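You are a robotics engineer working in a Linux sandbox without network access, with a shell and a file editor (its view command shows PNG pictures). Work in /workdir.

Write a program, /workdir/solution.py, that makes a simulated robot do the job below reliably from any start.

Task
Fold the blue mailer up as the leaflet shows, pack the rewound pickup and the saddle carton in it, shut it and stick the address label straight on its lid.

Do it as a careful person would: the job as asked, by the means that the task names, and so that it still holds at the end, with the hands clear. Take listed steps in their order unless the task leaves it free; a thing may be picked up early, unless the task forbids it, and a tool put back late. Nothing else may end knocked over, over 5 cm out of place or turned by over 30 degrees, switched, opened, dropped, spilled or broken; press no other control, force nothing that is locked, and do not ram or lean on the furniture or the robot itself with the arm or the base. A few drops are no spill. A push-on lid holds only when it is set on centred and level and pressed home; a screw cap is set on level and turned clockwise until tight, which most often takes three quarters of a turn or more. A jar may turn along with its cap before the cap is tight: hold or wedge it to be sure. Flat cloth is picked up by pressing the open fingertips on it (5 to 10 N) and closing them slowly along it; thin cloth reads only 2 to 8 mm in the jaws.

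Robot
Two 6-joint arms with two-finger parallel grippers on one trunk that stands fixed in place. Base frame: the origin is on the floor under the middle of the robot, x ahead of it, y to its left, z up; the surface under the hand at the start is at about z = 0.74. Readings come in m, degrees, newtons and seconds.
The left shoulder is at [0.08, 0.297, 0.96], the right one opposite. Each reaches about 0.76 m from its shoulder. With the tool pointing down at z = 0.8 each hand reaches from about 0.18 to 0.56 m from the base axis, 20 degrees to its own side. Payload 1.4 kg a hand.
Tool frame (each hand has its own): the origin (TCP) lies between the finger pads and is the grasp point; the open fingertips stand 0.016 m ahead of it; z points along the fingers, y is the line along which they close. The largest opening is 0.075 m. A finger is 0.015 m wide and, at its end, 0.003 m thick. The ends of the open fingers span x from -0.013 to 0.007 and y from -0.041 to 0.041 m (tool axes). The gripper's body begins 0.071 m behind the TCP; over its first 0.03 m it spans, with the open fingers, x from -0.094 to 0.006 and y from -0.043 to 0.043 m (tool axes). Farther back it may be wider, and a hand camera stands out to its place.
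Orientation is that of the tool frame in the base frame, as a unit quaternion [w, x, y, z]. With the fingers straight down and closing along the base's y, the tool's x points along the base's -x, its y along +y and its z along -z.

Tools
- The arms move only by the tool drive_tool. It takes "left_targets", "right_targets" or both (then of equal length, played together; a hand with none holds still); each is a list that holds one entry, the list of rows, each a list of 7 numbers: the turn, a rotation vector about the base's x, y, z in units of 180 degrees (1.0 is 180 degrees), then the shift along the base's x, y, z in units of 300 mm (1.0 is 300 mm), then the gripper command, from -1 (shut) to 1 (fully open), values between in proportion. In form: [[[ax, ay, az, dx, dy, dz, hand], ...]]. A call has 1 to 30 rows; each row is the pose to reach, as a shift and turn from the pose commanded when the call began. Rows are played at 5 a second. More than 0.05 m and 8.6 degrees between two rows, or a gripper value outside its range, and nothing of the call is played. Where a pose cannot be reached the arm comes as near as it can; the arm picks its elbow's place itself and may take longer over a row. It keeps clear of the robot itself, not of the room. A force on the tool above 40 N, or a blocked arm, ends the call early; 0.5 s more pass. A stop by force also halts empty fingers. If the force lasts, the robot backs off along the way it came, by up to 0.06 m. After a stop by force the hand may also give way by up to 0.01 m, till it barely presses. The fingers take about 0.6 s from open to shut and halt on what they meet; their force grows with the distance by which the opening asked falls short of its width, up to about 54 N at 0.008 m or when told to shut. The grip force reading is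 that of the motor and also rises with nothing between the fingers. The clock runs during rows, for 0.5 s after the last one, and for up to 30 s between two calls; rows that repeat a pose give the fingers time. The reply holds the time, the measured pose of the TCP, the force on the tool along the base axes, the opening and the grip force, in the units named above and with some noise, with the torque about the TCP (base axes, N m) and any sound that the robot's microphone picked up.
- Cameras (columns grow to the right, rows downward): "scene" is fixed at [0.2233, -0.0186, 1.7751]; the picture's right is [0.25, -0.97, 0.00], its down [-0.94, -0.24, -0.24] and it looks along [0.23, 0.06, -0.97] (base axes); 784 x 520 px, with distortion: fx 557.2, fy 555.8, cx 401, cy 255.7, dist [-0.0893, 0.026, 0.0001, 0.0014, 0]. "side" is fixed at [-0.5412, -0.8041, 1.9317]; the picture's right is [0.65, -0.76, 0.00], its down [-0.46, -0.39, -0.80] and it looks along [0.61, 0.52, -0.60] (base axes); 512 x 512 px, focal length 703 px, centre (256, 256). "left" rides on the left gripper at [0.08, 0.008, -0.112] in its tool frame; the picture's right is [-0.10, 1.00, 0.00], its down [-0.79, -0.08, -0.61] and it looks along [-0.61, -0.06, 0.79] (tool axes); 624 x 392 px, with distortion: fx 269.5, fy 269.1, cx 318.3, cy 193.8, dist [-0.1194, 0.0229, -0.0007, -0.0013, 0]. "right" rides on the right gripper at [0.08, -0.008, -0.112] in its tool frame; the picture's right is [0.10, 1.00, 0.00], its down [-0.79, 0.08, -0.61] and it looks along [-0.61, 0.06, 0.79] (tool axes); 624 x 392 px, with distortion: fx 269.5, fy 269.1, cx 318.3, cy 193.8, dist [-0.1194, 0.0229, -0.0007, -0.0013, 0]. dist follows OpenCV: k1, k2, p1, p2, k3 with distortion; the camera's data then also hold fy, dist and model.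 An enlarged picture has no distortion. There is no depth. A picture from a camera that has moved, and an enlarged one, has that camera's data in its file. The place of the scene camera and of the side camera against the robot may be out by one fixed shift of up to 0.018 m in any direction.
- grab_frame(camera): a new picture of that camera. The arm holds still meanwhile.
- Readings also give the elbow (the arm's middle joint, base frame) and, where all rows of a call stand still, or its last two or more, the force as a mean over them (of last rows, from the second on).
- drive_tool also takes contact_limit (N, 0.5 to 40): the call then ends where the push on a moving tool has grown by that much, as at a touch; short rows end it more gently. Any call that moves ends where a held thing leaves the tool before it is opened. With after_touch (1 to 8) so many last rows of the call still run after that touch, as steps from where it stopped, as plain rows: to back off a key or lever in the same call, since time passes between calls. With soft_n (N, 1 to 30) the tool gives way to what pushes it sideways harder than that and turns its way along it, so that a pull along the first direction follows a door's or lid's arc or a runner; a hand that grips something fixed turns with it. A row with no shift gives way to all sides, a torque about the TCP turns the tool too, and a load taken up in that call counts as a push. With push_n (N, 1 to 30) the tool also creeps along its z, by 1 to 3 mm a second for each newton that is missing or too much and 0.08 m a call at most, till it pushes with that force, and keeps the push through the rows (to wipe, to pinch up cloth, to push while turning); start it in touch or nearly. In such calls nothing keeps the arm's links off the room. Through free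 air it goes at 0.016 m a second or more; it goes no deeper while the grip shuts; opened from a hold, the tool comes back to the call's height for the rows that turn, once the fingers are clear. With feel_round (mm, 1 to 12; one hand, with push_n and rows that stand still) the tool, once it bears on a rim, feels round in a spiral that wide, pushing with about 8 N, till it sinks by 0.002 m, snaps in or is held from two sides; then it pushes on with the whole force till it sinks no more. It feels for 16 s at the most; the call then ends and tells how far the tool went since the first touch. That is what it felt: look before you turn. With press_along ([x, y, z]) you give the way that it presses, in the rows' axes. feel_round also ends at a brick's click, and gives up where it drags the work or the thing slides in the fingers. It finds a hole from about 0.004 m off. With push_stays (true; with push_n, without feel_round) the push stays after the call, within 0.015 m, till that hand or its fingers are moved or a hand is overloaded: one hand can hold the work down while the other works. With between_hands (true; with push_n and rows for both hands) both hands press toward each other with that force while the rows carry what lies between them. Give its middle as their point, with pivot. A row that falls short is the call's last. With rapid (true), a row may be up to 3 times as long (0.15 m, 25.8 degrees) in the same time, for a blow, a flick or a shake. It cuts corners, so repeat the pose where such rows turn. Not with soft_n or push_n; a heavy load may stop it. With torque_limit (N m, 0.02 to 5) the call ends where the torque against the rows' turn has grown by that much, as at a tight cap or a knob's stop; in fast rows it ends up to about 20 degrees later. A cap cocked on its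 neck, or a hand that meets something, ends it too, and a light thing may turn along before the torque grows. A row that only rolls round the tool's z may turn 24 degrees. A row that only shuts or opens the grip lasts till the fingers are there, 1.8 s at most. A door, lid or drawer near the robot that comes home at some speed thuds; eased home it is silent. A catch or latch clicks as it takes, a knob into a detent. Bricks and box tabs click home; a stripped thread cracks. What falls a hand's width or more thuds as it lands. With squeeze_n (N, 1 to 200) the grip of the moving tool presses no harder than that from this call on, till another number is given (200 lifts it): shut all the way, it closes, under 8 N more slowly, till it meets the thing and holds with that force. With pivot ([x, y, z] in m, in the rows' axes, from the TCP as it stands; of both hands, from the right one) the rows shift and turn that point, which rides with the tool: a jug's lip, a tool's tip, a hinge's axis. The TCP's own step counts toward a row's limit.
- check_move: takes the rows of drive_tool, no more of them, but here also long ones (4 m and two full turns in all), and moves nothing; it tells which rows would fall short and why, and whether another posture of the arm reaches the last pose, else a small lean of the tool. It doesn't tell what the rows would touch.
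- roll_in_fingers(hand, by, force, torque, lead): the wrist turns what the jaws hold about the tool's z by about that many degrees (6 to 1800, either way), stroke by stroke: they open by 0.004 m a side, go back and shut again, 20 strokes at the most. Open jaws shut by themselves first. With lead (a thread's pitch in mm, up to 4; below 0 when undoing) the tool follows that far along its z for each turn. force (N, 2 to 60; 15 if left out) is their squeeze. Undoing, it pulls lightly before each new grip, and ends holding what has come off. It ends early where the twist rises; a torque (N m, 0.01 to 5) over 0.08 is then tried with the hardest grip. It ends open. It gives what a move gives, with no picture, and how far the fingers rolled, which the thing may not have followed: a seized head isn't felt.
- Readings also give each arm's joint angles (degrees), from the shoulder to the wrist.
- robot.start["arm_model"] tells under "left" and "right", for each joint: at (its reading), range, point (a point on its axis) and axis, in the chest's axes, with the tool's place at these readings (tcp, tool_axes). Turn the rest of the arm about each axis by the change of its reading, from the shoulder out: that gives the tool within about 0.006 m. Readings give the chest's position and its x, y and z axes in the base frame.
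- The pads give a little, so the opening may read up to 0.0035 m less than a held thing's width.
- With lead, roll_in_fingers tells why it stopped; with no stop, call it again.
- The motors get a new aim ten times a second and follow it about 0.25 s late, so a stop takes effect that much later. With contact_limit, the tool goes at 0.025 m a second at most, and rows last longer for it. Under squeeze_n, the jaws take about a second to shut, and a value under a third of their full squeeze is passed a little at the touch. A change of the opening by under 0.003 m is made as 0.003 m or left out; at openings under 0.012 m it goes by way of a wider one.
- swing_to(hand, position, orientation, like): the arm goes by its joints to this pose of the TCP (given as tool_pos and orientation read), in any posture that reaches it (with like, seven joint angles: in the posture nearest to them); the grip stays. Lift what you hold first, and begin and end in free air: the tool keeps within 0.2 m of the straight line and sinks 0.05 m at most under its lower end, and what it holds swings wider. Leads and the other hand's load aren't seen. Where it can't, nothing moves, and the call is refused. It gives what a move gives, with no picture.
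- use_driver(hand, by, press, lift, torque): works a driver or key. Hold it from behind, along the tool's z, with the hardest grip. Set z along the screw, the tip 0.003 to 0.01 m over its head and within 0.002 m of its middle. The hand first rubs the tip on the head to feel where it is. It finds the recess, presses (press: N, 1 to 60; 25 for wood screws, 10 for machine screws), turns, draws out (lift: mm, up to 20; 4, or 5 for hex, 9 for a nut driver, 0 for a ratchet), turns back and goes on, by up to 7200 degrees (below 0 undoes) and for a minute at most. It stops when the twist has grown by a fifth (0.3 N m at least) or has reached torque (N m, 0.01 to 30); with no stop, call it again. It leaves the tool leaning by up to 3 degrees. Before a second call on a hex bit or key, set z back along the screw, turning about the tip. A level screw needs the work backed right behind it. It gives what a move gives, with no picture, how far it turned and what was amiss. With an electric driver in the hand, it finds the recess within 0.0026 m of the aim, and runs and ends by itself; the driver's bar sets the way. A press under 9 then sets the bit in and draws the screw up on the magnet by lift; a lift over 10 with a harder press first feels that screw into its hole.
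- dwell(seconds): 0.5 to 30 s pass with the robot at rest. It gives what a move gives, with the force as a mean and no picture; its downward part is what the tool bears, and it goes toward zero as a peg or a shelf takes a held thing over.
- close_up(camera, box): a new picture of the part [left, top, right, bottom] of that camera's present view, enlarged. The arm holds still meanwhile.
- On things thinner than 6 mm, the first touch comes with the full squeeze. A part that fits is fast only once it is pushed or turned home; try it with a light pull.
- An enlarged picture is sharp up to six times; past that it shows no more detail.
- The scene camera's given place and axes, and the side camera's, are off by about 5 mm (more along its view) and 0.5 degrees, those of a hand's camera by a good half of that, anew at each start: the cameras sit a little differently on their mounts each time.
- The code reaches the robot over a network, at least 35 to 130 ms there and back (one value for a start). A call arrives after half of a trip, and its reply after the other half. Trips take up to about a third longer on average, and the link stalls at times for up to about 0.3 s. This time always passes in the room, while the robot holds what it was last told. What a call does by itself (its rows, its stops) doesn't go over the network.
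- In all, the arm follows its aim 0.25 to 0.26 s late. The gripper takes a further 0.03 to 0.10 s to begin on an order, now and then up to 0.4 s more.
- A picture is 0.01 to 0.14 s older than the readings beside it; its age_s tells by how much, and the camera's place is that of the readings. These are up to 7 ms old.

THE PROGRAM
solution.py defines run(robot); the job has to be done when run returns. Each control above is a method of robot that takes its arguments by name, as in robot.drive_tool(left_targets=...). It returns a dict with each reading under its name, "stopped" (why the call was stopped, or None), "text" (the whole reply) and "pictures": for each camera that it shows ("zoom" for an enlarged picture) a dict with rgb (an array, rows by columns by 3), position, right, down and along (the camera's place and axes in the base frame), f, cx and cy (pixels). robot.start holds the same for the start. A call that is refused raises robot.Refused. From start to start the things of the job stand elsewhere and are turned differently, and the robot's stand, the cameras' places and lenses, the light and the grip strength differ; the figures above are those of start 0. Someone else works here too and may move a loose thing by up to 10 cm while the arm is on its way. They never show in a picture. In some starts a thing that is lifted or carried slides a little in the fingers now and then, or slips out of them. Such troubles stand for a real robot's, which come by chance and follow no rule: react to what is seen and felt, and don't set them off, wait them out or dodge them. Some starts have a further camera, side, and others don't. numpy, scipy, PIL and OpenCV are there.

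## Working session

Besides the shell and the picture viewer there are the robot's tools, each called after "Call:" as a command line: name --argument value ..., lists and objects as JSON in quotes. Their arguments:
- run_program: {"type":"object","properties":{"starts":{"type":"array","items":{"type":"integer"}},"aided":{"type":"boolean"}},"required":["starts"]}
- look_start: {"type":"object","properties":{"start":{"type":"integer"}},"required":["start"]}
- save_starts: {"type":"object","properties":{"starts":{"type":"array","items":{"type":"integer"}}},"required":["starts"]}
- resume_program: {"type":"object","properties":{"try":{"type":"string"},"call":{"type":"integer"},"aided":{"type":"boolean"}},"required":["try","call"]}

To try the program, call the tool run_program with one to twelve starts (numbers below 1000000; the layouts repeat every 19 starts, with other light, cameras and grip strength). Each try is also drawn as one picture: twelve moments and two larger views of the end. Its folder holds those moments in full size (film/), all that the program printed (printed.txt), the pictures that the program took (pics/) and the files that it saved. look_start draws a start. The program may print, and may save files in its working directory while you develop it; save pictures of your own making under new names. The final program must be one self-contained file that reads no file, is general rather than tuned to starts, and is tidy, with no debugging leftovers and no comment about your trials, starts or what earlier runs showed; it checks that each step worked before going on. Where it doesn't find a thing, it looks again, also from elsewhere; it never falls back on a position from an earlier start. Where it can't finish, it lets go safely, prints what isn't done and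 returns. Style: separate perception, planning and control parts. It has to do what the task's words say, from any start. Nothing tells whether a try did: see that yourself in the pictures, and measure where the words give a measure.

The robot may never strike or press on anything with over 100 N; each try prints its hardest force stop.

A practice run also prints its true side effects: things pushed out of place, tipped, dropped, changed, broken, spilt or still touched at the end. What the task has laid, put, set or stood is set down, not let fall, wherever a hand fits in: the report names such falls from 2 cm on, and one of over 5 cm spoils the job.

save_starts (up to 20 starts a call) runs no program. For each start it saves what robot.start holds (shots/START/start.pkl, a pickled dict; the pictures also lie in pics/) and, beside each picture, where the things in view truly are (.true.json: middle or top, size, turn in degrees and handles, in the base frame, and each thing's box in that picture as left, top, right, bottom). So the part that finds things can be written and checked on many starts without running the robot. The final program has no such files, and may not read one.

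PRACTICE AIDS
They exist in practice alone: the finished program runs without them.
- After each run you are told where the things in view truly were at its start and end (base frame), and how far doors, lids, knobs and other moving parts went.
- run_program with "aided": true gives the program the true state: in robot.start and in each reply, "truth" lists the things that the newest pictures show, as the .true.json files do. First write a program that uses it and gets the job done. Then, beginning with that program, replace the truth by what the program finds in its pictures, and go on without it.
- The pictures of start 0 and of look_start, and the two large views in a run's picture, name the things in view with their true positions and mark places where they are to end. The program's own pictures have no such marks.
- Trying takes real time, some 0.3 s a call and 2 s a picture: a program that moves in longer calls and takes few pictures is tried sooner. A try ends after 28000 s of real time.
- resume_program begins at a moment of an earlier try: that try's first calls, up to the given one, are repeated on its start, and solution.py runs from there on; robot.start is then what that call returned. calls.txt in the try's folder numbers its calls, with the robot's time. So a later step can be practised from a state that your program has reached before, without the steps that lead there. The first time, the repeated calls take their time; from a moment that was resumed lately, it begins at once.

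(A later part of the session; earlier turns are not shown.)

Call:
run_program --starts '[100,101,102,103,110,113,116,109,99,106]' --aided false

```text
start 100: the program ran to its end; ended at 1289 s after 559 calls; force stops 0; side effects: none; picture: runs/117_start100/film.png
truly, at the start (base frame, m): blue mailer middle [0.334, 0.133, 0.741], turned -96.0 degrees; rewound pickup middle [0.461, 0.262, 0.748], turned -91.0 degrees; blue mailer inside top [0.337, 0.133, 0.743], turned -96.0 degrees; saddle carton middle [0.584, 0.284, 0.748], turned -14.0 degrees; address label middle [0.502, -0.212, 0.815], turned -93.0 degrees; blue mailer right inner wall middle [0.315, -0.042, 0.741], turned to -0.0 degrees (shut 90.0, open 0.0); blue mailer right wall top middle [0.318, -0.011, 0.741], turned to -0.0 degrees (shut 90.0, open 0.0); blue mailer right outer wall middle [0.322, 0.021, 0.741], turned to -0.0 degrees (shut 90.0, open 0.0); blue mailer right front ear middle [0.244, 0.04, 0.741], turned to -0.0 degrees (shut 90.0, open 0.0); blue mailer left inner wall middle [0.352, 0.309, 0.741], turned to -0.0 degrees (shut 90.0, open 0.0); blue mailer left wall top middle [0.349, 0.277, 0.741], turned to -0.0 degrees (shut 90.0, open 0.0); blue mailer right back ear middle [0.401, 0.023, 0.741], turned to 0.0 degrees (shut 90.0, open 0.0); blue mailer left outer wall middle [0.346, 0.245, 0.741], turned to -0.0 degrees (shut 90.0, open 0.0); blue mailer left front ear middle [0.266, 0.243, 0.741], turned to -0.0 degrees (shut 90.0, open 0.0); blue mailer front wall middle [0.254, 0.142, 0.741], turned to 0.0 degrees (shut 90.0, open 0.0); blue mailer left back ear middle [0.423, 0.227, 0.741], turned to 0.0 degrees (shut 90.0, open 0.0)
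truly, at the end (base frame, m): blue mailer middle [0.327, 0.16, 0.741], turned -59.0 degrees; rewound pickup middle [0.316, 0.149, 0.751], turned 123.0 degrees; blue mailer inside top [0.33, 0.162, 0.743], turned -59.0 degrees; saddle carton middle [0.351, 0.17, 0.751], turned -58.0 degrees; address label middle [0.339, 0.141, 0.799], turned -60.0 degrees; machine head middle [0.36, -0.441, 0.763], turned -86.0 degrees; machine head middle [0.359, -0.495, 0.763], turned -96.0 degrees; blue mailer left wall top middle [0.285, 0.229, 0.8], turned to 78.2 degrees (shut 90.0, open 0.0); machine head middle [0.36, -0.545, 0.763], turned -87.0 degrees; blue mailer left back ear middle [0.31, 0.244, 0.769], turned to 89.5 degrees (shut 90.0, open 0.0); blue mailer left outer wall middle [0.284, 0.232, 0.771], turned to 89.6 degrees (shut 90.0, open 0.0); blue mailer left lid wing middle [0.29, 0.223, 0.776], turned to 89.0 degrees (shut 90.0, open 0.0); blue mailer left inner wall middle [0.287, 0.226, 0.773], turned to 101.0 degrees (shut 90.0, open 0.0); machine head middle [0.36, -0.598, 0.763], turned -93.0 degrees; blue mailer left front ear middle [0.26, 0.214, 0.769], turned to 89.5 degrees (shut 90.0, open 0.0); ukulele neck middle [0.26, -0.652, 0.767], turned -90.0 degrees
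truly, parts that move: blue mailer right inner wall turns from 90 (shut) to 0 (open) degrees: -0 at the start, -0 to 110.7 on the way, 98.2 at the end; blue mailer right wall top turns from 90 (shut) to 0 (open) degrees: -0 at the start, -0 to 96.8 on the way, 81 at the end; blue mailer right outer wall turns from 90 (shut) to 0 (open) degrees: -0 at the start, -0 to 90.4 on the way, 89.6 at the end; blue mailer right front ear turns from 90 (shut) to 0 (open) degrees: -0 at the start, -9.7 to 150.5 on the way, 89.4 at the end; blue mailer left inner wall turns from 90 (shut) to 0 (open) degrees: -0 at the start, -0 to 111.1 on the way, 101 at the end; blue mailer left wall top turns from 90 (shut) to 0 (open) degrees: -0 at the start, -0 to 80.3 on the way, 78.2 at the end; blue mailer right back ear turns from 90 (shut) to 0 (open) degrees: 0 at the start, -4.5 to 147.3 on the way, 89.5 at the end; blue mailer left outer wall turns from 90 (shut) to 0 (open) degrees: -0 at the start, -0.1 to 90.4 on the way, 89.6 at the end
The mailer is packed, shut and labelled.

start 101: the program ran to its end; ended at 1175 s after 538 calls; force stops 0; side effects: none; picture: runs/117_start101/film.png
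truly, at the start (base frame, m): blue mailer middle [0.386, -0.112, 0.741], turned -69.0 degrees; rewound pickup middle [0.363, 0.195, 0.748], turned -5.0 degrees; blue mailer inside top [0.39, -0.11, 0.743], turned -69.0 degrees; saddle carton middle [0.483, 0.137, 0.748], turned -30.0 degrees; address label middle [0.448, -0.36, 0.815], turned -127.0 degrees; blue mailer right front ear middle [0.349, -0.236, 0.741], turned to -0.0 degrees (shut 90.0, open 0.0); blue mailer front wall middle [0.311, -0.141, 0.741], turned to 0.0 degrees (shut 90.0, open 0.0); blue mailer right outer wall middle [0.426, -0.217, 0.741], turned to -0.0 degrees (shut 90.0, open 0.0); blue mailer right wall top middle [0.438, -0.247, 0.741], turned to -0.0 degrees (shut 90.0, open 0.0); blue mailer right inner wall middle [0.449, -0.277, 0.741], turned to -0.0 degrees (shut 90.0, open 0.0); blue mailer left inner wall middle [0.323, 0.053, 0.741], turned to -0.0 degrees (shut 90.0, open 0.0); blue mailer right back ear middle [0.497, -0.179, 0.741], turned to 0.0 degrees (shut 90.0, open 0.0); blue mailer back wall middle [0.462, -0.083, 0.741], turned to -0.0 degrees (shut 90.0, open 0.0); blue mailer left front ear middle [0.276, -0.045, 0.741], turned to -0.0 degrees (shut 90.0, open 0.0); blue mailer left wall top middle [0.334, 0.023, 0.741], turned to -0.0 degrees (shut 90.0, open 0.0); blue mailer left outer wall middle [0.346, -0.007, 0.741], turned to -0.0 degrees (shut 90.0, open 0.0)
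truly, at the end (base frame, m): blue mailer middle [0.353, 0.035, 0.741], turned -81.0 degrees; rewound pickup middle [0.34, 0.033, 0.751], turned -80.0 degrees; blue mailer inside top [0.357, 0.035, 0.743], turned -81.0 degrees; saddle carton middle [0.38, 0.033, 0.751], turned -81.0 degrees; address label middle [0.358, 0.014, 0.799], turned -81.0 degrees; label feeder middle [0.482, -0.386, 0.777], turned -127.0 degrees; machine head middle [0.409, -0.541, 0.763], turned -86.0 degrees; machine head middle [0.409, -0.595, 0.763], turned -96.0 degrees; machine head middle [0.409, -0.645, 0.763], turned -87.0 degrees; blue mailer left wall top middle [0.34, 0.114, 0.8], turned to 79.5 degrees (shut 90.0, open 0.0); machine head middle [0.409, -0.699, 0.763], turned -93.0 degrees; blue mailer left outer wall middle [0.34, 0.117, 0.771], turned to 89.6 degrees (shut 90.0, open 0.0); blue mailer left back ear middle [0.368, 0.118, 0.769], turned to 89.5 degrees (shut 90.0, open 0.0); blue mailer left inner wall middle [0.341, 0.11, 0.773], turned to 99.7 degrees (shut 90.0, open 0.0); blue mailer left front ear middle [0.311, 0.109, 0.769], turned to 89.5 degrees (shut 90.0, open 0.0); blue mailer left lid wing middle [0.342, 0.106, 0.776], turned to 89.0 degrees (shut 90.0, open 0.0)
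truly, parts that move: blue mailer right front ear turns from 90 (shut) to 0 (open) degrees: -0 at the start, -15.3 to 154.9 on the way, 89.5 at the end; blue mailer front wall turns from 90 (shut) to 0 (open) degrees: 0 at the start, 0 to 142.1 on the way, 89.2 at the end; blue mailer right outer wall turns from 90 (shut) to 0 (open) degrees: -0 at the start, -0.1 to 90.4 on the way, 89.6 at the end; blue mailer right wall top turns from 90 (shut) to 0 (open) degrees: -0 at the start, -0 to 94.3 on the way, 80.5 at the end; blue mailer right inner wall turns from 90 (shut) to 0 (open) degrees: -0 at the start, -0 to 110.9 on the way, 98.7 at the end; blue mailer left inner wall turns from 90 (shut) to 0 (open) degrees: -0 at the start, -0 to 113 on the way, 99.7 at the end; blue mailer right back ear turns from 90 (shut) to 0 (open) degrees: 0 at the start, -3.4 to 148.1 on the way, 89.5 at the end; blue mailer back wall turns from 90 (shut) to 0 (open) degrees: -0 at the start, -0 to 98.7 on the way, 91.2 at the end
Trying again to set the pickup aside: the pickup was not where it had been.
The mailer is packed, shut and labelled.

start 102: the program ran to its end; ended at 536 s after 140 calls; force stops 0; side effects: none; picture: runs/117_start102/film.png
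truly, at the start (base frame, m): blue mailer middle [0.234, -0.015, 0.741], turned -70.0 degrees; rewound pickup middle [0.356, 0.325, 0.748], turned 11.0 degrees; blue mailer inside top [0.237, -0.014, 0.743], turned -70.0 degrees; saddle carton middle [0.481, 0.313, 0.748], turned -137.0 degrees; address label middle [0.423, -0.294, 0.815], turned -74.0 degrees; blue mailer right back ear middle [0.343, -0.085, 0.741], turned to 0.0 degrees (shut 90.0, open 0.0); blue mailer right outer wall middle [0.272, -0.121, 0.741], turned to -0.0 degrees (shut 90.0, open 0.0); blue mailer right wall top middle [0.283, -0.152, 0.741], turned to -0.0 degrees (shut 90.0, open 0.0); blue mailer right inner wall middle [0.294, -0.181, 0.741], turned to -0.0 degrees (shut 90.0, open 0.0); blue mailer right lid wing middle [0.416, -0.049, 0.741], turned to 0.0 degrees (shut 90.0, open 0.0); blue mailer back wall middle [0.31, 0.012, 0.741], turned to -0.0 degrees (shut 90.0, open 0.0); blue mailer right front ear middle [0.194, -0.139, 0.741], turned to -0.0 degrees (shut 90.0, open 0.0); blue mailer lid middle [0.384, 0.039, 0.741], turned to -0.0 degrees (shut 90.0, open 0.0); blue mailer front wall middle [0.158, -0.043, 0.741], turned to 0.0 degrees (shut 90.0, open 0.0); blue mailer tuck flap middle [0.454, 0.064, 0.741], turned to -0.0 degrees (shut 90.0, open 0.0); blue mailer left back ear middle [0.273, 0.108, 0.741], turned to 0.0 degrees (shut 90.0, open 0.0)
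truly, at the end (base frame, m): blue mailer middle [0.264, 0.008, 0.759], turned -89.0 degrees; rewound pickup middle [0.356, 0.325, 0.748], turned 11.0 degrees; blue mailer inside top [0.268, 0.008, 0.759], turned -89.0 degrees; saddle carton middle [0.481, 0.313, 0.748], turned -137.0 degrees; address label middle [0.423, -0.294, 0.815], turned -74.0 degrees; machine head middle [0.309, -0.441, 0.763], turned -86.0 degrees; machine head middle [0.309, -0.495, 0.763], turned -96.0 degrees; machine head middle [0.309, -0.545, 0.763], turned -87.0 degrees; machine head middle [0.309, -0.599, 0.763], turned -93.0 degrees; label feeder middle [0.464, -0.282, 0.777], turned -74.0 degrees; ukulele neck middle [0.21, -0.652, 0.767], turned -90.0 degrees; blue mailer left inner wall middle [0.259, 0.184, 0.759], turned to -0.0 degrees (shut 90.0, open 0.0); bush washer middle [0.333, -0.675, 0.757], turned -90.0 degrees; bush nut middle [0.295, -0.675, 0.752], turned -90.0 degrees; blue mailer right inner wall middle [0.268, -0.168, 0.759], turned to -0.0 degrees (shut 90.0, open 0.0); neck stand middle [0.21, -0.668, 0.748], turned -90.0 degrees
truly, parts that move: blue mailer right back ear turns from 90 (shut) to 0 (open) degrees: 0 at the start, 0 to 45.9 on the way, 20 at the end; blue mailer right outer wall turns from 90 (shut) to 0 (open) degrees: -0 at the start, -0.1 to -0 on the way, -0 at the end; blue mailer right wall top turns from 90 (shut) to 0 (open) degrees: -0 at the start, -0 to 1 on the way, 0.9 at the end; blue mailer right inner wall turns from 90 (shut) to 0 (open) degrees: -0 at the start, -0 to -0 on the way, -0 at the end; blue mailer right lid wing turns from 90 (shut) to 0 (open) degrees: 0 at the start, 0 to 0 on the way, 0 at the end; blue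 mailer back wall turns from 90 (shut) to 0 (open) degrees: -0 at the start, -0.4 to 97.6 on the way, 34.2 at the end; blue mailer right front ear turns from 90 (shut) to 0 (open) degrees: -0 at the start, -0 to -0 on the way, 0 at the end; blue mailer lid turns from 90 (shut) to 0 (open) degrees: -0 at the start, -5.5 to 0.4 on the way, -0.6 at the end
Trying again to raise the front wall: no way to reach the card.
Trying again to raise the front wall: no way to reach the card.
Trying again to raise the front wall: no way to reach the card.
Trying again to raise the front wall: no way to reach the card.
Trying again to raise the front wall: no way to reach the card.
Stopped: could not raise the front wall. Not done: raise the front and back walls; fold the ears in; roll the side walls over; pack; fold the tuck and the wings; shut the lid; stick the label on; check the parcel.

start 103: the program ran to its end; ended at 1357 s after 522 calls; force stops 0; side effects: none; picture: runs/117_start103/film.png
truly, at the start (base frame, m): blue mailer middle [0.258, -0.055, 0.741], turned -79.0 degrees; rewound pickup middle [0.235, 0.252, 0.748], turned 64.0 degrees; blue mailer inside top [0.262, -0.054, 0.743], turned -79.0 degrees; saddle carton middle [0.401, 0.166, 0.748], turned -123.0 degrees; address label middle [0.43, -0.236, 0.815], turned -83.0 degrees; blue mailer left inner wall middle [0.225, 0.119, 0.741], turned to -0.0 degrees (shut 90.0, open 0.0); blue mailer left back ear middle [0.317, 0.061, 0.741], turned to 0.0 degrees (shut 90.0, open 0.0); blue mailer left wall top middle [0.231, 0.088, 0.741], turned to -0.0 degrees (shut 90.0, open 0.0); blue mailer right outer wall middle [0.28, -0.165, 0.741], turned to -0.0 degrees (shut 90.0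, open 0.0); blue mailer right wall top middle [0.286, -0.197, 0.741], turned to -0.0 degrees (shut 90.0, open 0.0); blue mailer left outer wall middle [0.237, 0.056, 0.741], turned to -0.0 degrees (shut 90.0, open 0.0); blue mailer right back ear middle [0.355, -0.14, 0.741], turned to 0.0 degrees (shut 90.0, open 0.0); blue mailer right inner wall middle [0.292, -0.228, 0.741], turned to -0.0 degrees (shut 90.0, open 0.0); blue mailer left lid wing middle [0.398, 0.067, 0.741], turned to 0.0 degrees (shut 90.0, open 0.0); blue mailer right front ear middle [0.2, -0.17, 0.741], turned to -0.0 degrees (shut 90.0, open 0.0); blue mailer back wall middle [0.338, -0.039, 0.741], turned to -0.0 degrees (shut 90.0, open 0.0)
truly, at the end (base frame, m): blue mailer middle [0.447, 0.14, 0.741], turned -83.0 degrees; rewound pickup middle [0.235, 0.252, 0.748], turned 64.0 degrees; blue mailer inside top [0.451, 0.141, 0.743], turned -83.0 degrees; saddle carton middle [0.541, 0.267, 0.748], turned -89.0 degrees; address label middle [0.43, -0.236, 0.815], turned -83.0 degrees; blue mailer right lid wing middle [0.527, 0.057, 0.848], turned to -0.0 degrees (shut 90.0, open 0.0); blue mailer tuck flap middle [0.526, 0.151, 0.922], turned to 0.6 degrees (shut 90.0, open 0.0); blue mailer left lid wing middle [0.503, 0.242, 0.848], turned to 0.0 degrees (shut 90.0, open 0.0); blue mailer left inner wall middle [0.435, 0.232, 0.802], turned to 69.4 degrees (shut 90.0, open 0.0); blue mailer left wall top middle [0.431, 0.259, 0.79], turned to 41.7 degrees (shut 90.0, open 0.0); blue mailer lid middle [0.515, 0.149, 0.848], turned to 1.4 degrees (shut 90.0, open 0.0); blue mailer left front ear middle [0.403, 0.216, 0.772], turned to 86.9 degrees (shut 90.0, open 0.0); leaflet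 middle [0.696, -0.018, 0.873], turned -86.0 degrees; blue mailer left outer wall middle [0.434, 0.241, 0.764], turned to 51.3 degrees (shut 90.0, open 0.0); blue mailer front wall middle [0.391, 0.133, 0.77], turned to 80.9 degrees (shut 90.0, open 0.0); blue mailer right back ear middle [0.491, 0.063, 0.773], turned to 84.3 degrees (shut 90.0, open 0.0)
truly, parts that move: blue mailer left inner wall turns from 90 (shut) to 0 (open) degrees: -0 at the start, -0.1 to 117.4 on the way, 69.4 at the end; blue mailer left back ear turns from 90 (shut) to 0 (open) degrees: 0 at the start, -1 to 144.8 on the way, 84.7 at the end; blue mailer left wall top turns from 90 (shut) to 0 (open) degrees: -0 at the start, -0.1 to 74.2 on the way, 41.7 at the end; blue mailer right outer wall turns from 90 (shut) to 0 (open) degrees: -0 at the start, -1.4 to 5.9 on the way, 0.2 at the end; blue mailer right wall top turns from 90 (shut) to 0 (open) degrees: -0 at the start, -0 to 0.9 on the way, 0.3 at the end; blue mailer left outer wall turns from 90 (shut) to 0 (open) degrees: -0 at the start, -0 to 90.5 on the way, 51.3 at the end; blue mailer right back ear turns from 90 (shut) to 0 (open) degrees: 0 at the start, -5 to 145.2 on the way, 84.3 at the end; blue mailer right inner wall turns from 90 (shut) to 0 (open) degrees: -0 at the start, -0 to 0.4 on the way, 0.2 at the end
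Stopped: could not latch the left wall. Not done: roll the side walls over; pack; fold the tuck and the wings; shut the lid; stick the label on; check the parcel.

start 110: the program ran to its end; ended at 1324 s after 556 calls; force stops 1, the hardest at 40 N; side effects: none; picture: runs/117_start110/film.png
truly, at the start (base frame, m): blue mailer middle [0.312, 0.057, 0.741], turned -84.0 degrees; rewound pickup middle [0.512, 0.257, 0.748], turned 128.0 degrees; blue mailer inside top [0.316, 0.057, 0.743], turned -84.0 degrees; saddle carton middle [0.447, 0.356, 0.748], turned -176.0 degrees; address label middle [0.431, -0.232, 0.815], turned -78.0 degrees; blue mailer right front ear middle [0.245, -0.054, 0.741], turned to -0.0 degrees (shut 90.0, open 0.0); blue mailer right outer wall middle [0.324, -0.055, 0.741], turned to -0.0 degrees (shut 90.0, open 0.0); blue mailer front wall middle [0.233, 0.048, 0.741], turned to 0.0 degrees (shut 90.0, open 0.0); blue mailer right wall top middle [0.328, -0.087, 0.741], turned to -0.0 degrees (shut 90.0, open 0.0); blue mailer right inner wall middle [0.331, -0.119, 0.741], turned to -0.0 degrees (shut 90.0, open 0.0); blue mailer right back ear middle [0.402, -0.037, 0.741], turned to 0.0 degrees (shut 90.0, open 0.0); blue mailer back wall middle [0.392, 0.065, 0.741], turned to -0.0 degrees (shut 90.0, open 0.0); blue mailer left front ear middle [0.223, 0.15, 0.741], turned to -0.0 degrees (shut 90.0, open 0.0); blue mailer left outer wall middle [0.3, 0.168, 0.741], turned to -0.0 degrees (shut 90.0, open 0.0); blue mailer right lid wing middle [0.481, -0.019, 0.741], turned to 0.0 degrees (shut 90.0, open 0.0); blue mailer left back ear middle [0.38, 0.167, 0.741], turned to 0.0 degrees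 (shut 90.0, open 0.0)
truly, at the end (base frame, m): blue mailer middle [0.378, 0.136, 0.741], turned -70.0 degrees; rewound pickup middle [0.36, 0.127, 0.751], turned 111.0 degrees; blue mailer inside top [0.382, 0.137, 0.743], turned -70.0 degrees; saddle carton middle [0.398, 0.139, 0.751], turned 109.0 degrees; address label middle [0.388, 0.117, 0.799], turned -70.0 degrees; machine head middle [0.309, -0.445, 0.763], turned -96.0 degrees; machine head middle [0.31, -0.391, 0.763], turned -86.0 degrees; machine head middle [0.31, -0.495, 0.763], turned -87.0 degrees; machine head middle [0.31, -0.548, 0.763], turned -93.0 degrees; blue mailer left wall top middle [0.35, 0.211, 0.8], turned to 78.3 degrees (shut 90.0, open 0.0); ukulele neck middle [0.21, -0.602, 0.767], turned -90.0 degrees; bush washer middle [0.333, -0.625, 0.757], turned -90.0 degrees; bush nut middle [0.295, -0.625, 0.752], turned -90.0 degrees; blue mailer left outer wall middle [0.349, 0.214, 0.771], turned to 89.6 degrees (shut 90.0, open 0.0); blue mailer left back ear middle [0.377, 0.221, 0.769], turned to 89.5 degrees (shut 90.0, open 0.0); blue mailer left inner wall middle [0.352, 0.207, 0.773], turned to 100.9 degrees (shut 90.0, open 0.0)
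truly, parts that move: blue mailer right front ear turns from 90 (shut) to 0 (open) degrees: -0 at the start, -11.9 to 151.3 on the way, 89.4 at the end; blue mailer right outer wall turns from 90 (shut) to 0 (open) degrees: -0 at the start, -0.8 to 90.4 on the way, 89.6 at the end; blue mailer front wall turns from 90 (shut) to 0 (open) degrees: 0 at the start, 0 to 140.5 on the way, 89.3 at the end; blue mailer right wall top turns from 90 (shut) to 0 (open) degrees: -0 at the start, -0 to 93.5 on the way, 81.2 at the end; blue mailer right inner wall turns from 90 (shut) to 0 (open) degrees: -0 at the start, -0 to 108.1 on the way, 98 at the end; blue mailer right back ear turns from 90 (shut) to 0 (open) degrees: 0 at the start, -3 to 140.9 on the way, 89.5 at the end; blue mailer back wall turns from 90 (shut) to 0 (open) degrees: -0 at the start, -0 to 98.8 on the way, 91.2 at the end; blue mailer left front ear turns from 90 (shut) to 0 (open) degrees: -0 at the start, -11.9 to 152.2 on the way, 89.5 at the end
Trying again to stick the label on: the label did not come off the feeder.
Trying again to stick the label on: the label did not come off the feeder.
The mailer is packed, shut and labelled.

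start 113: the program ran to its end; ended at 1295 s after 548 calls; force stops 0; side effects: none; picture: runs/117_start113/film.png
truly, at the start (base frame, m): blue mailer middle [0.257, -0.076, 0.741], turned -87.0 degrees; rewound pickup middle [0.213, 0.219, 0.748], turned -90.0 degrees; blue mailer inside top [0.261, -0.076, 0.743], turned -87.0 degrees; saddle carton middle [0.5, 0.197, 0.748], turned 83.0 degrees; address label middle [0.42, -0.252, 0.815], turned -108.0 degrees; blue mailer back wall middle [0.337, -0.072, 0.741], turned to -0.0 degrees (shut 90.0, open 0.0); blue mailer right back ear middle [0.341, -0.174, 0.741], turned to 0.0 degrees (shut 90.0, open 0.0); blue mailer left inner wall middle [0.247, 0.1, 0.741], turned to -0.0 degrees (shut 90.0, open 0.0); blue mailer right outer wall middle [0.263, -0.188, 0.741], turned to -0.0 degrees (shut 90.0, open 0.0); blue mailer left wall top middle [0.249, 0.069, 0.741], turned to -0.0 degrees (shut 90.0, open 0.0); blue mailer left back ear middle [0.33, 0.031, 0.741], turned to 0.0 degrees (shut 90.0, open 0.0); blue mailer left outer wall middle [0.251, 0.037, 0.741], turned to -0.0 degrees (shut 90.0, open 0.0); blue mailer lid middle [0.416, -0.067, 0.741], turned to -0.0 degrees (shut 90.0, open 0.0); blue mailer right wall top middle [0.264, -0.22, 0.741], turned to -0.0 degrees (shut 90.0, open 0.0); blue mailer right lid wing middle [0.421, -0.16, 0.741], turned to 0.0 degrees (shut 90.0, open 0.0); blue mailer front wall middle [0.177, -0.08, 0.741], turned to 0.0 degrees (shut 90.0, open 0.0)
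truly, at the end (base frame, m): blue mailer middle [0.386, 0.082, 0.741], turned -69.0 degrees; rewound pickup middle [0.371, 0.075, 0.751], turned -69.0 degrees; blue mailer inside top [0.39, 0.083, 0.743], turned -69.0 degrees; saddle carton middle [0.41, 0.085, 0.751], turned 116.0 degrees; address label middle [0.396, 0.062, 0.799], turned -69.0 degrees; machine head middle [0.309, -0.491, 0.763], turned -86.0 degrees; machine head middle [0.309, -0.545, 0.763], turned -96.0 degrees; machine head middle [0.309, -0.595, 0.763], turned -87.0 degrees; label feeder middle [0.461, -0.265, 0.777], turned -108.0 degrees; machine head middle [0.309, -0.649, 0.763], turned -93.0 degrees; blue mailer left wall top middle [0.357, 0.157, 0.8], turned to 83.6 degrees (shut 90.0, open 0.0); blue mailer left outer wall middle [0.356, 0.16, 0.771], turned to 89.5 degrees (shut 90.0, open 0.0); blue mailer left back ear middle [0.384, 0.167, 0.769], turned to 89.5 degrees (shut 90.0, open 0.0); blue mailer left inner wall middle [0.358, 0.153, 0.772], turned to 95.7 degrees (shut 90.0, open 0.0); blue mailer left lid wing middle [0.361, 0.15, 0.776], turned to 89.0 degrees (shut 90.0, open 0.0); blue mailer left front ear middle [0.33, 0.146, 0.769], turned to 89.4 degrees (shut 90.0, open 0.0)
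truly, parts that move: blue mailer back wall turns from 90 (shut) to 0 (open) degrees: -0 at the start, -0 to 91.3 on the way, 91.2 at the end; blue mailer right back ear turns from 90 (shut) to 0 (open) degrees: 0 at the start, -2.2 to 150.6 on the way, 89.5 at the end; blue mailer left inner wall turns from 90 (shut) to 0 (open) degrees: -0 at the start, -0 to 110.7 on the way, 95.7 at the end; blue mailer right outer wall turns from 90 (shut) to 0 (open) degrees: -0 at the start, -0.1 to 90.4 on the way, 89.6 at the end; blue mailer left wall top turns from 90 (shut) to 0 (open) degrees: -0 at the start, -0 to 85.8 on the way, 83.6 at the end; blue mailer left back ear turns from 90 (shut) to 0 (open) degrees: 0 at the start, -4.7 to 147.8 on the way, 89.5 at the end; blue mailer left outer wall turns from 90 (shut) to 0 (open) degrees: -0 at the start, -0.3 to 90.5 on the way, 89.5 at the end; blue mailer lid turns from 90 (shut) to 0 (open) degrees: -0 at the start, -4.5 to 91.5 on the way, 91.4 at the end
Trying again to pack the pickup: the pickup was not where it had been.
The mailer is packed, shut and labelled.

start 116: the program ran to its end; ended at 1343 s after 587 calls; force stops 0; side effects: none; picture: runs/117_start116/film.png
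truly, at the start (base frame, m): blue mailer middle [0.294, 0.069, 0.741], turned -58.0 degrees; rewound pickup middle [0.482, 0.354, 0.748], turned -13.0 degrees; blue mailer inside top [0.297, 0.071, 0.743], turned -58.0 degrees; saddle carton middle [0.517, 0.279, 0.748], turned 140.0 degrees; address label middle [0.398, -0.275, 0.815], turned -72.0 degrees; blue mailer right front ear middle [0.281, -0.06, 0.741], turned to -0.0 degrees (shut 90.0, open 0.0); blue mailer front wall middle [0.226, 0.026, 0.741], turned to 0.0 degrees (shut 90.0, open 0.0); blue mailer right outer wall middle [0.353, -0.027, 0.741], turned to -0.0 degrees (shut 90.0, open 0.0); blue mailer right wall top middle [0.371, -0.054, 0.741], turned to -0.0 degrees (shut 90.0, open 0.0); blue mailer right inner wall middle [0.387, -0.081, 0.741], turned to -0.0 degrees (shut 90.0, open 0.0); blue mailer left back ear middle [0.307, 0.197, 0.741], turned to 0.0 degrees (shut 90.0, open 0.0); blue mailer right back ear middle [0.415, 0.024, 0.741], turned to 0.0 degrees (shut 90.0, open 0.0); blue mailer left lid wing middle [0.381, 0.232, 0.741], turned to 0.0 degrees (shut 90.0, open 0.0); blue mailer back wall middle [0.363, 0.111, 0.741], turned to -0.0 degrees (shut 90.0, open 0.0); blue mailer left front ear middle [0.173, 0.114, 0.741], turned to -0.0 degrees (shut 90.0, open 0.0); blue mailer left wall top middle [0.218, 0.192, 0.741], turned to -0.0 degrees (shut 90.0, open 0.0)
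truly, at the end (base frame, m): blue mailer middle [0.438, 0.15, 0.741], turned -63.0 degrees; rewound pickup middle [0.422, 0.138, 0.751], turned -63.0 degrees; blue mailer inside top [0.442, 0.152, 0.743], turned -63.0 degrees; saddle carton middle [0.46, 0.154, 0.751], turned 117.0 degrees; address label middle [0.451, 0.132, 0.799], turned -62.0 degrees; machine head middle [0.36, -0.441, 0.763], turned -86.0 degrees; machine head middle [0.359, -0.495, 0.763], turned -96.0 degrees; machine head middle [0.36, -0.545, 0.763], turned -87.0 degrees; blue mailer left wall top middle [0.402, 0.222, 0.8], turned to 79.9 degrees (shut 90.0, open 0.0); machine head middle [0.36, -0.598, 0.763], turned -93.0 degrees; label feeder middle [0.439, -0.262, 0.777], turned -72.0 degrees; blue mailer left outer wall middle [0.4, 0.225, 0.771], turned to 89.6 degrees (shut 90.0, open 0.0); blue mailer left inner wall middle [0.403, 0.218, 0.773], turned to 99.2 degrees (shut 90.0, open 0.0); blue mailer left lid wing middle [0.406, 0.215, 0.776], turned to 89.0 degrees (shut 90.0, open 0.0); blue mailer left back ear middle [0.427, 0.234, 0.769], turned to 89.5 degrees (shut 90.0, open 0.0); blue mailer left front ear middle [0.375, 0.208, 0.769], turned to 89.4 degrees (shut 90.0, open 0.0)
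truly, parts that move: blue mailer right front ear turns from 90 (shut) to 0 (open) degrees: -0 at the start, -9.3 to 151.4 on the way, 89.4 at the end; blue mailer front wall turns from 90 (shut) to 0 (open) degrees: 0 at the start, 0 to 139.3 on the way, 89.3 at the end; blue mailer right outer wall turns from 90 (shut) to 0 (open) degrees: -0 at the start, -0.7 to 90.4 on the way, 89.6 at the end; blue mailer right wall top turns from 90 (shut) to 0 (open) degrees: -0 at the start, -0 to 93.9 on the way, 80.8 at the end; blue mailer right inner wall turns from 90 (shut) to 0 (open) degrees: -0 at the start, -0 to 110.5 on the way, 98.4 at the end; blue mailer left back ear turns from 90 (shut) to 0 (open) degrees: 0 at the start, -4 to 136.5 on the way, 89.5 at the end; blue mailer right back ear turns from 90 (shut) to 0 (open) degrees: 0 at the start, -1.3 to 143.3 on the way, 89.5 at the end; blue mailer left lid wing turns from 90 (shut) to 0 (open) degrees: 0 at the start, 0 to 150.6 on the way, 89 at the end
The mailer is packed, shut and labelled.

start 109: the program ran to its end; ended at 1369 s after 616 calls; force stops 0; side effects: none; picture: runs/117_start109/film.png
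truly, at the start (base frame, m): blue mailer middle [0.235, -0.054, 0.741], turned -108.0 degrees; rewound pickup middle [0.215, 0.17, 0.748], turned -7.0 degrees; blue mailer inside top [0.239, -0.055, 0.743], turned -108.0 degrees; saddle carton middle [0.446, 0.203, 0.748], turned 12.0 degrees; address label middle [0.396, -0.363, 0.815], turned -69.0 degrees; blue mailer left inner wall middle [0.29, 0.114, 0.741], turned to -0.0 degrees (shut 90.0, open 0.0); blue mailer left wall top middle [0.28, 0.084, 0.741], turned to -0.0 degrees (shut 90.0, open 0.0); blue mailer left outer wall middle [0.27, 0.053, 0.741], turned to -0.0 degrees (shut 90.0, open 0.0); blue mailer left back ear middle [0.342, 0.019, 0.741], turned to 0.0 degrees (shut 90.0, open 0.0); blue mailer left front ear middle [0.192, 0.068, 0.741], turned to -0.0 degrees (shut 90.0, open 0.0); blue mailer right outer wall middle [0.2, -0.161, 0.741], turned to -0.0 degrees (shut 90.0, open 0.0); blue mailer back wall middle [0.312, -0.079, 0.741], turned to -0.0 degrees (shut 90.0, open 0.0); blue mailer right back ear middle [0.278, -0.176, 0.741], turned to 0.0 degrees (shut 90.0, open 0.0); blue mailer left lid wing middle [0.416, -0.015, 0.741], turned to 0.0 degrees (shut 90.0, open 0.0); blue mailer right wall top middle [0.19, -0.191, 0.741], turned to -0.0 degrees (shut 90.0, open 0.0); blue mailer front wall middle [0.159, -0.029, 0.741], turned to 0.0 degrees (shut 90.0, open 0.0)
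truly, at the end (base frame, m): blue mailer middle [0.4, 0.035, 0.741], turned -57.0 degrees; rewound pickup middle [0.389, 0.022, 0.751], turned 125.0 degrees; blue mailer inside top [0.403, 0.037, 0.743], turned -57.0 degrees; saddle carton middle [0.421, 0.041, 0.751], turned -57.0 degrees; address label middle [0.396, -0.363, 0.815], turned -69.0 degrees; label feeder middle [0.436, -0.348, 0.777], turned -69.0 degrees; machine head middle [0.309, -0.541, 0.763], turned -86.0 degrees; machine head middle [0.309, -0.595, 0.763], turned -96.0 degrees; machine head middle [0.309, -0.645, 0.763], turned -87.0 degrees; blue mailer left lid wing middle [0.392, 0.117, 0.852], turned to 85.1 degrees (shut 90.0, open 0.0); machine head middle [0.309, -0.699, 0.763], turned -93.0 degrees; blue mailer left wall top middle [0.356, 0.102, 0.8], turned to 78.5 degrees (shut 90.0, open 0.0); blue mailer left back ear middle [0.381, 0.118, 0.769], turned to 89.5 degrees (shut 90.0, open 0.0); blue mailer tuck flap middle [0.438, 0.059, 0.915], turned to 57.6 degrees (shut 90.0, open 0.0); blue mailer left outer wall middle [0.355, 0.105, 0.771], turned to 89.6 degrees (shut 90.0, open 0.0); blue mailer left inner wall middle [0.359, 0.099, 0.773], turned to 100.6 degrees (shut 90.0, open 0.0)
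truly, parts that move: blue mailer left inner wall turns from 90 (shut) to 0 (open) degrees: -0 at the start, -0 to 110.4 on the way, 100.6 at the end; blue mailer left wall top turns from 90 (shut) to 0 (open) degrees: -0 at the start, -0 to 80.2 on the way, 78.5 at the end; blue mailer left outer wall turns from 90 (shut) to 0 (open) degrees: -0 at the start, -0 to 90.5 on the way, 89.6 at the end; blue mailer left back ear turns from 90 (shut) to 0 (open) degrees: 0 at the start, -4.8 to 150.6 on the way, 89.5 at the end; blue mailer left front ear turns from 90 (shut) to 0 (open) degrees: -0 at the start, -13.8 to 156.6 on the way, 89.5 at the end; blue mailer right outer wall turns from 90 (shut) to 0 (open) degrees: -0 at the start, -0.1 to 90.4 on the way, 89.6 at the end; blue mailer back wall turns from 90 (shut) to 0 (open) degrees: -0 at the start, -0 to 98.2 on the way, 89.8 at the end; blue mailer right back ear turns from 90 (shut) to 0 (open) degrees: 0 at the start, -2.8 to 143.5 on the way, 89.4 at the end
Trying again to pack the pickup: the pickup was not where it had been.
Trying again to shut the lid: the fingers missed the card.
Trying again to shut the lid: the fingers missed the card.
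Trying again to shut the lid: the fingers missed the card.
Trying again to shut the lid: the fingers missed the card.
Stopped: could not shut the lid. Not done: shut the lid; stick the label on; check the parcel.

start 99: the program ran to its end; ended at 1279 s after 534 calls; force stops 0; side effects: none; picture: runs/117_start99/film.png
truly, at the start (base frame, m): blue mailer middle [0.249, -0.065, 0.741], turned -64.0 degrees; rewound pickup middle [0.239, 0.236, 0.748], turned -141.0 degrees; blue mailer inside top [0.253, -0.063, 0.743], turned -64.0 degrees; saddle carton middle [0.41, 0.232, 0.748], turned 154.0 degrees; address label middle [0.377, -0.342, 0.815], turned -82.0 degrees; blue mailer left lid wing middle [0.351, 0.089, 0.741], turned to 0.0 degrees (shut 90.0, open 0.0); blue mailer left back ear middle [0.275, 0.062, 0.741], turned to 0.0 degrees (shut 90.0, open 0.0); blue mailer lid middle [0.392, 0.005, 0.741], turned to -0.0 degrees (shut 90.0, open 0.0); blue mailer back wall middle [0.321, -0.029, 0.741], turned to -0.0 degrees (shut 90.0, open 0.0); blue mailer right outer wall middle [0.299, -0.166, 0.741], turned to -0.0 degrees (shut 90.0, open 0.0); blue mailer left outer wall middle [0.199, 0.036, 0.741], turned to -0.0 degrees (shut 90.0, open 0.0); blue mailer left wall top middle [0.185, 0.065, 0.741], turned to -0.0 degrees (shut 90.0, open 0.0); blue mailer right wall top middle [0.313, -0.195, 0.741], turned to -0.0 degrees (shut 90.0, open 0.0); blue mailer right back ear middle [0.365, -0.122, 0.741], turned to 0.0 degrees (shut 90.0, open 0.0); blue mailer left inner wall middle [0.171, 0.093, 0.741], turned to -0.0 degrees (shut 90.0, open 0.0); blue mailer tuck flap middle [0.46, 0.039, 0.741], turned to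 -0.0 degrees (shut 90.0, open 0.0)
truly, at the end (base frame, m): blue mailer middle [0.396, 0.124, 0.741], turned -62.0 degrees; rewound pickup middle [0.376, 0.115, 0.751], turned 121.0 degrees; blue mailer inside top [0.4, 0.126, 0.743], turned -62.0 degrees; saddle carton middle [0.414, 0.13, 0.751], turned 118.0 degrees; address label middle [0.405, 0.106, 0.799], turned -63.0 degrees; machine head middle [0.309, -0.491, 0.763], turned -86.0 degrees; label feeder middle [0.42, -0.335, 0.777], turned -82.0 degrees; machine head middle [0.309, -0.545, 0.763], turned -96.0 degrees; machine head middle [0.309, -0.595, 0.763], turned -87.0 degrees; blue mailer left wall top middle [0.359, 0.195, 0.8], turned to 78.4 degrees (shut 90.0, open 0.0); blue mailer left outer wall middle [0.357, 0.198, 0.771], turned to 89.6 degrees (shut 90.0, open 0.0); blue mailer left back ear middle [0.384, 0.209, 0.769], turned to 89.5 degrees (shut 90.0, open 0.0); blue mailer left inner wall middle [0.361, 0.192, 0.773], turned to 100.8 degrees (shut 90.0, open 0.0); blue mailer left lid wing middle [0.363, 0.189, 0.776], turned to 89.0 degrees (shut 90.0, open 0.0); machine head middle [0.309, -0.649, 0.763], turned -93.0 degrees; blue mailer left front ear middle [0.333, 0.182, 0.769], turned to 89.5 degrees (shut 90.0, open 0.0)
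truly, parts that move: blue mailer left lid wing turns from 90 (shut) to 0 (open) degrees: 0 at the start, 0 to 144.7 on the way, 89 at the end; blue mailer left back ear turns from 90 (shut) to 0 (open) degrees: 0 at the start, -6.2 to 149.1 on the way, 89.5 at the end; blue mailer lid turns from 90 (shut) to 0 (open) degrees: -0 at the start, -3.4 to 91.5 on the way, 91.4 at the end; blue mailer back wall turns from 90 (shut) to 0 (open) degrees: -0 at the start, -0.1 to 98.9 on the way, 91.2 at the end; blue mailer right outer wall turns from 90 (shut) to 0 (open) degrees: -0 at the start, -0.1 to 90.5 on the way, 89.6 at the end; blue mailer left outer wall turns from 90 (shut) to 0 (open) degrees: -0 at the start, -0 to 90.5 on the way, 89.6 at the end; blue mailer left wall top turns from 90 (shut) to 0 (open) degrees: -0 at the start, -0 to 80.1 on the way, 78.4 at the end; blue mailer right wall top turns from 90 (shut) to 0 (open) degrees: -0 at the start, -0 to 89.7 on the way, 80.3 at the end
The mailer is packed, shut and labelled.

start 106: the program ran to its end; ended at 1649 s after 702 calls; force stops 1, the hardest at 40 N; side effects: none; picture: runs/117_start106/film.png
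truly, at the start (base frame, m): blue mailer middle [0.271, -0.125, 0.741], turned -92.0 degrees; rewound pickup middle [0.471, 0.079, 0.748], turned -150.0 degrees; blue mailer inside top [0.275, -0.125, 0.743], turned -92.0 degrees; saddle carton middle [0.316, 0.155, 0.748], turned 56.0 degrees; address label middle [0.349, -0.418, 0.815], turned -95.0 degrees; blue mailer left wall top middle [0.275, 0.02, 0.741], turned to -0.0 degrees (shut 90.0, open 0.0); blue mailer left inner wall middle [0.276, 0.051, 0.741], turned to -0.0 degrees (shut 90.0, open 0.0); blue mailer left outer wall middle [0.274, -0.012, 0.741], turned to -0.0 degrees (shut 90.0, open 0.0); blue mailer right inner wall middle [0.265, -0.301, 0.741], turned to -0.0 degrees (shut 90.0, open 0.0); blue mailer right wall top middle [0.266, -0.27, 0.741], turned to -0.0 degrees (shut 90.0, open 0.0); label feeder middle [0.392, -0.421, 0.777], turned -95.0 degrees; blue mailer right back ear middle [0.346, -0.23, 0.741], turned to 0.0 degrees (shut 90.0, open 0.0); blue mailer right outer wall middle [0.267, -0.237, 0.741], turned to -0.0 degrees (shut 90.0, open 0.0); blue mailer left front ear middle [0.195, -0.02, 0.741], turned to -0.0 degrees (shut 90.0, open 0.0); blue mailer left back ear middle [0.353, -0.025, 0.741], turned to 0.0 degrees (shut 90.0, open 0.0); blue mailer right lid wing middle [0.427, -0.223, 0.741], turned to 0.0 degrees (shut 90.0, open 0.0)
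truly, at the end (base frame, m): blue mailer middle [0.436, 0.031, 0.741], turned -51.0 degrees; rewound pickup middle [0.426, 0.011, 0.751], turned 131.0 degrees; blue mailer inside top [0.439, 0.034, 0.743], turned -51.0 degrees; saddle carton middle [0.458, 0.037, 0.751], turned 128.0 degrees; address label middle [0.451, 0.017, 0.799], turned -51.0 degrees; label feeder middle [0.376, -0.442, 0.777], turned -80.0 degrees; machine head middle [0.309, -0.591, 0.763], turned -86.0 degrees; machine head middle [0.309, -0.645, 0.763], turned -96.0 degrees; machine head middle [0.309, -0.695, 0.763], turned -87.0 degrees; blue mailer left wall top middle [0.386, 0.094, 0.8], turned to 77.9 degrees (shut 90.0, open 0.0); blue mailer left back ear middle [0.408, 0.112, 0.769], turned to 89.5 degrees (shut 90.0, open 0.0); machine head middle [0.309, -0.749, 0.763], turned -93.0 degrees; blue mailer left outer wall middle [0.384, 0.096, 0.771], turned to 89.6 degrees (shut 90.0, open 0.0); blue mailer left inner wall middle [0.388, 0.091, 0.773], turned to 101.3 degrees (shut 90.0, open 0.0); blue mailer left lid wing middle [0.392, 0.089, 0.776], turned to 89.0 degrees (shut 90.0, open 0.0); blue mailer left front ear middle [0.363, 0.075, 0.769], turned to 89.5 degrees (shut 90.0, open 0.0)
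truly, parts that move: blue mailer left wall top turns from 90 (shut) to 0 (open) degrees: -0 at the start, -0 to 80 on the way, 77.9 at the end; blue mailer left inner wall turns from 90 (shut) to 0 (open) degrees: -0 at the start, -0 to 111.2 on the way, 101.3 at the end; blue mailer left outer wall turns from 90 (shut) to 0 (open) degrees: -0 at the start, -0.7 to 90.5 on the way, 89.6 at the end; blue mailer right inner wall turns from 90 (shut) to 0 (open) degrees: -0 at the start, -0.1 to 112 on the way, 99.5 at the end; blue mailer right wall top turns from 90 (shut) to 0 (open) degrees: -0 at the start, -0.1 to 92 on the way, 79.7 at the end; blue mailer right back ear turns from 90 (shut) to 0 (open) degrees: 0 at the start, -7.8 to 145 on the way, 89.5 at the end; blue mailer right outer wall turns from 90 (shut) to 0 (open) degrees: -0 at the start, -1.9 to 90.4 on the way, 89.6 at the end; blue mailer left front ear turns from 90 (shut) to 0 (open) degrees: -0 at the start, -9.3 to 159.5 on the way, 89.5 at the end
Trying again to fold the right back ear: the fingers missed the card.
Trying again to fold the right outer: the fingers missed the card.
Trying again to fold the right outer: the fingers missed the card.
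Trying again to fold the right outer: the fingers missed the card.
Trying again to fold the right outer: the fingers missed the card.
Trying again to stick the label on: the label was not where it had been.
Trying again to stick the label on: the label did not come off the feeder.
The mailer is packed, shut and labelled.
```

```bash
cd /workdir; wc -l src/*.py; for s in 102 103 109; do echo == $s; cat runs/117_start$s/printed.txt; wc -l runs/117_start$s/calls.txt; done
```

```text
    98 src/10_geometry.py
   158 src/20_things.py
   150 src/30_arm.py
   305 src/40_perception.py
   167 src/45_tracking.py
   225 src/50_planning.py
   632 src/55_strokes.py
   207 src/57_places.py
   186 src/60_control.py
   679 src/70_job.py
  2807 total
== 102
Trying again to raise the front wall: no way to reach the card.
Trying again to raise the front wall: no way to reach the card.
Trying again to raise the front wall: no way to reach the card.
Trying again to raise the front wall: no way to reach the card.
Trying again to raise the front wall: no way to reach the card.
Stopped: could not raise the front wall. Not done: raise the front and back walls; fold the ears in; roll the side walls over; pack; fold the tuck and the wings; shut the lid; stick the label on; check the parcel.
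140 runs/117_start102/calls.txt
== 103
Stopped: could not latch the left wall. Not done: roll the side walls over; pack; fold the tuck and the wings; shut the lid; stick the label on; check the parcel.
522 runs/117_start103/calls.txt
== 109
Trying again to pack the pickup: the pickup was not where it had been.
Trying again to shut the lid: the fingers missed the card.
Trying again to shut the lid: the fingers missed the card.
Trying again to shut the lid: the fingers missed the card.
Trying again to shut the lid: the fingers missed the card.
Stopped: could not shut the lid. Not done: shut the lid; stick the label on; check the parcel.
616 runs/117_start109/calls.txt
```

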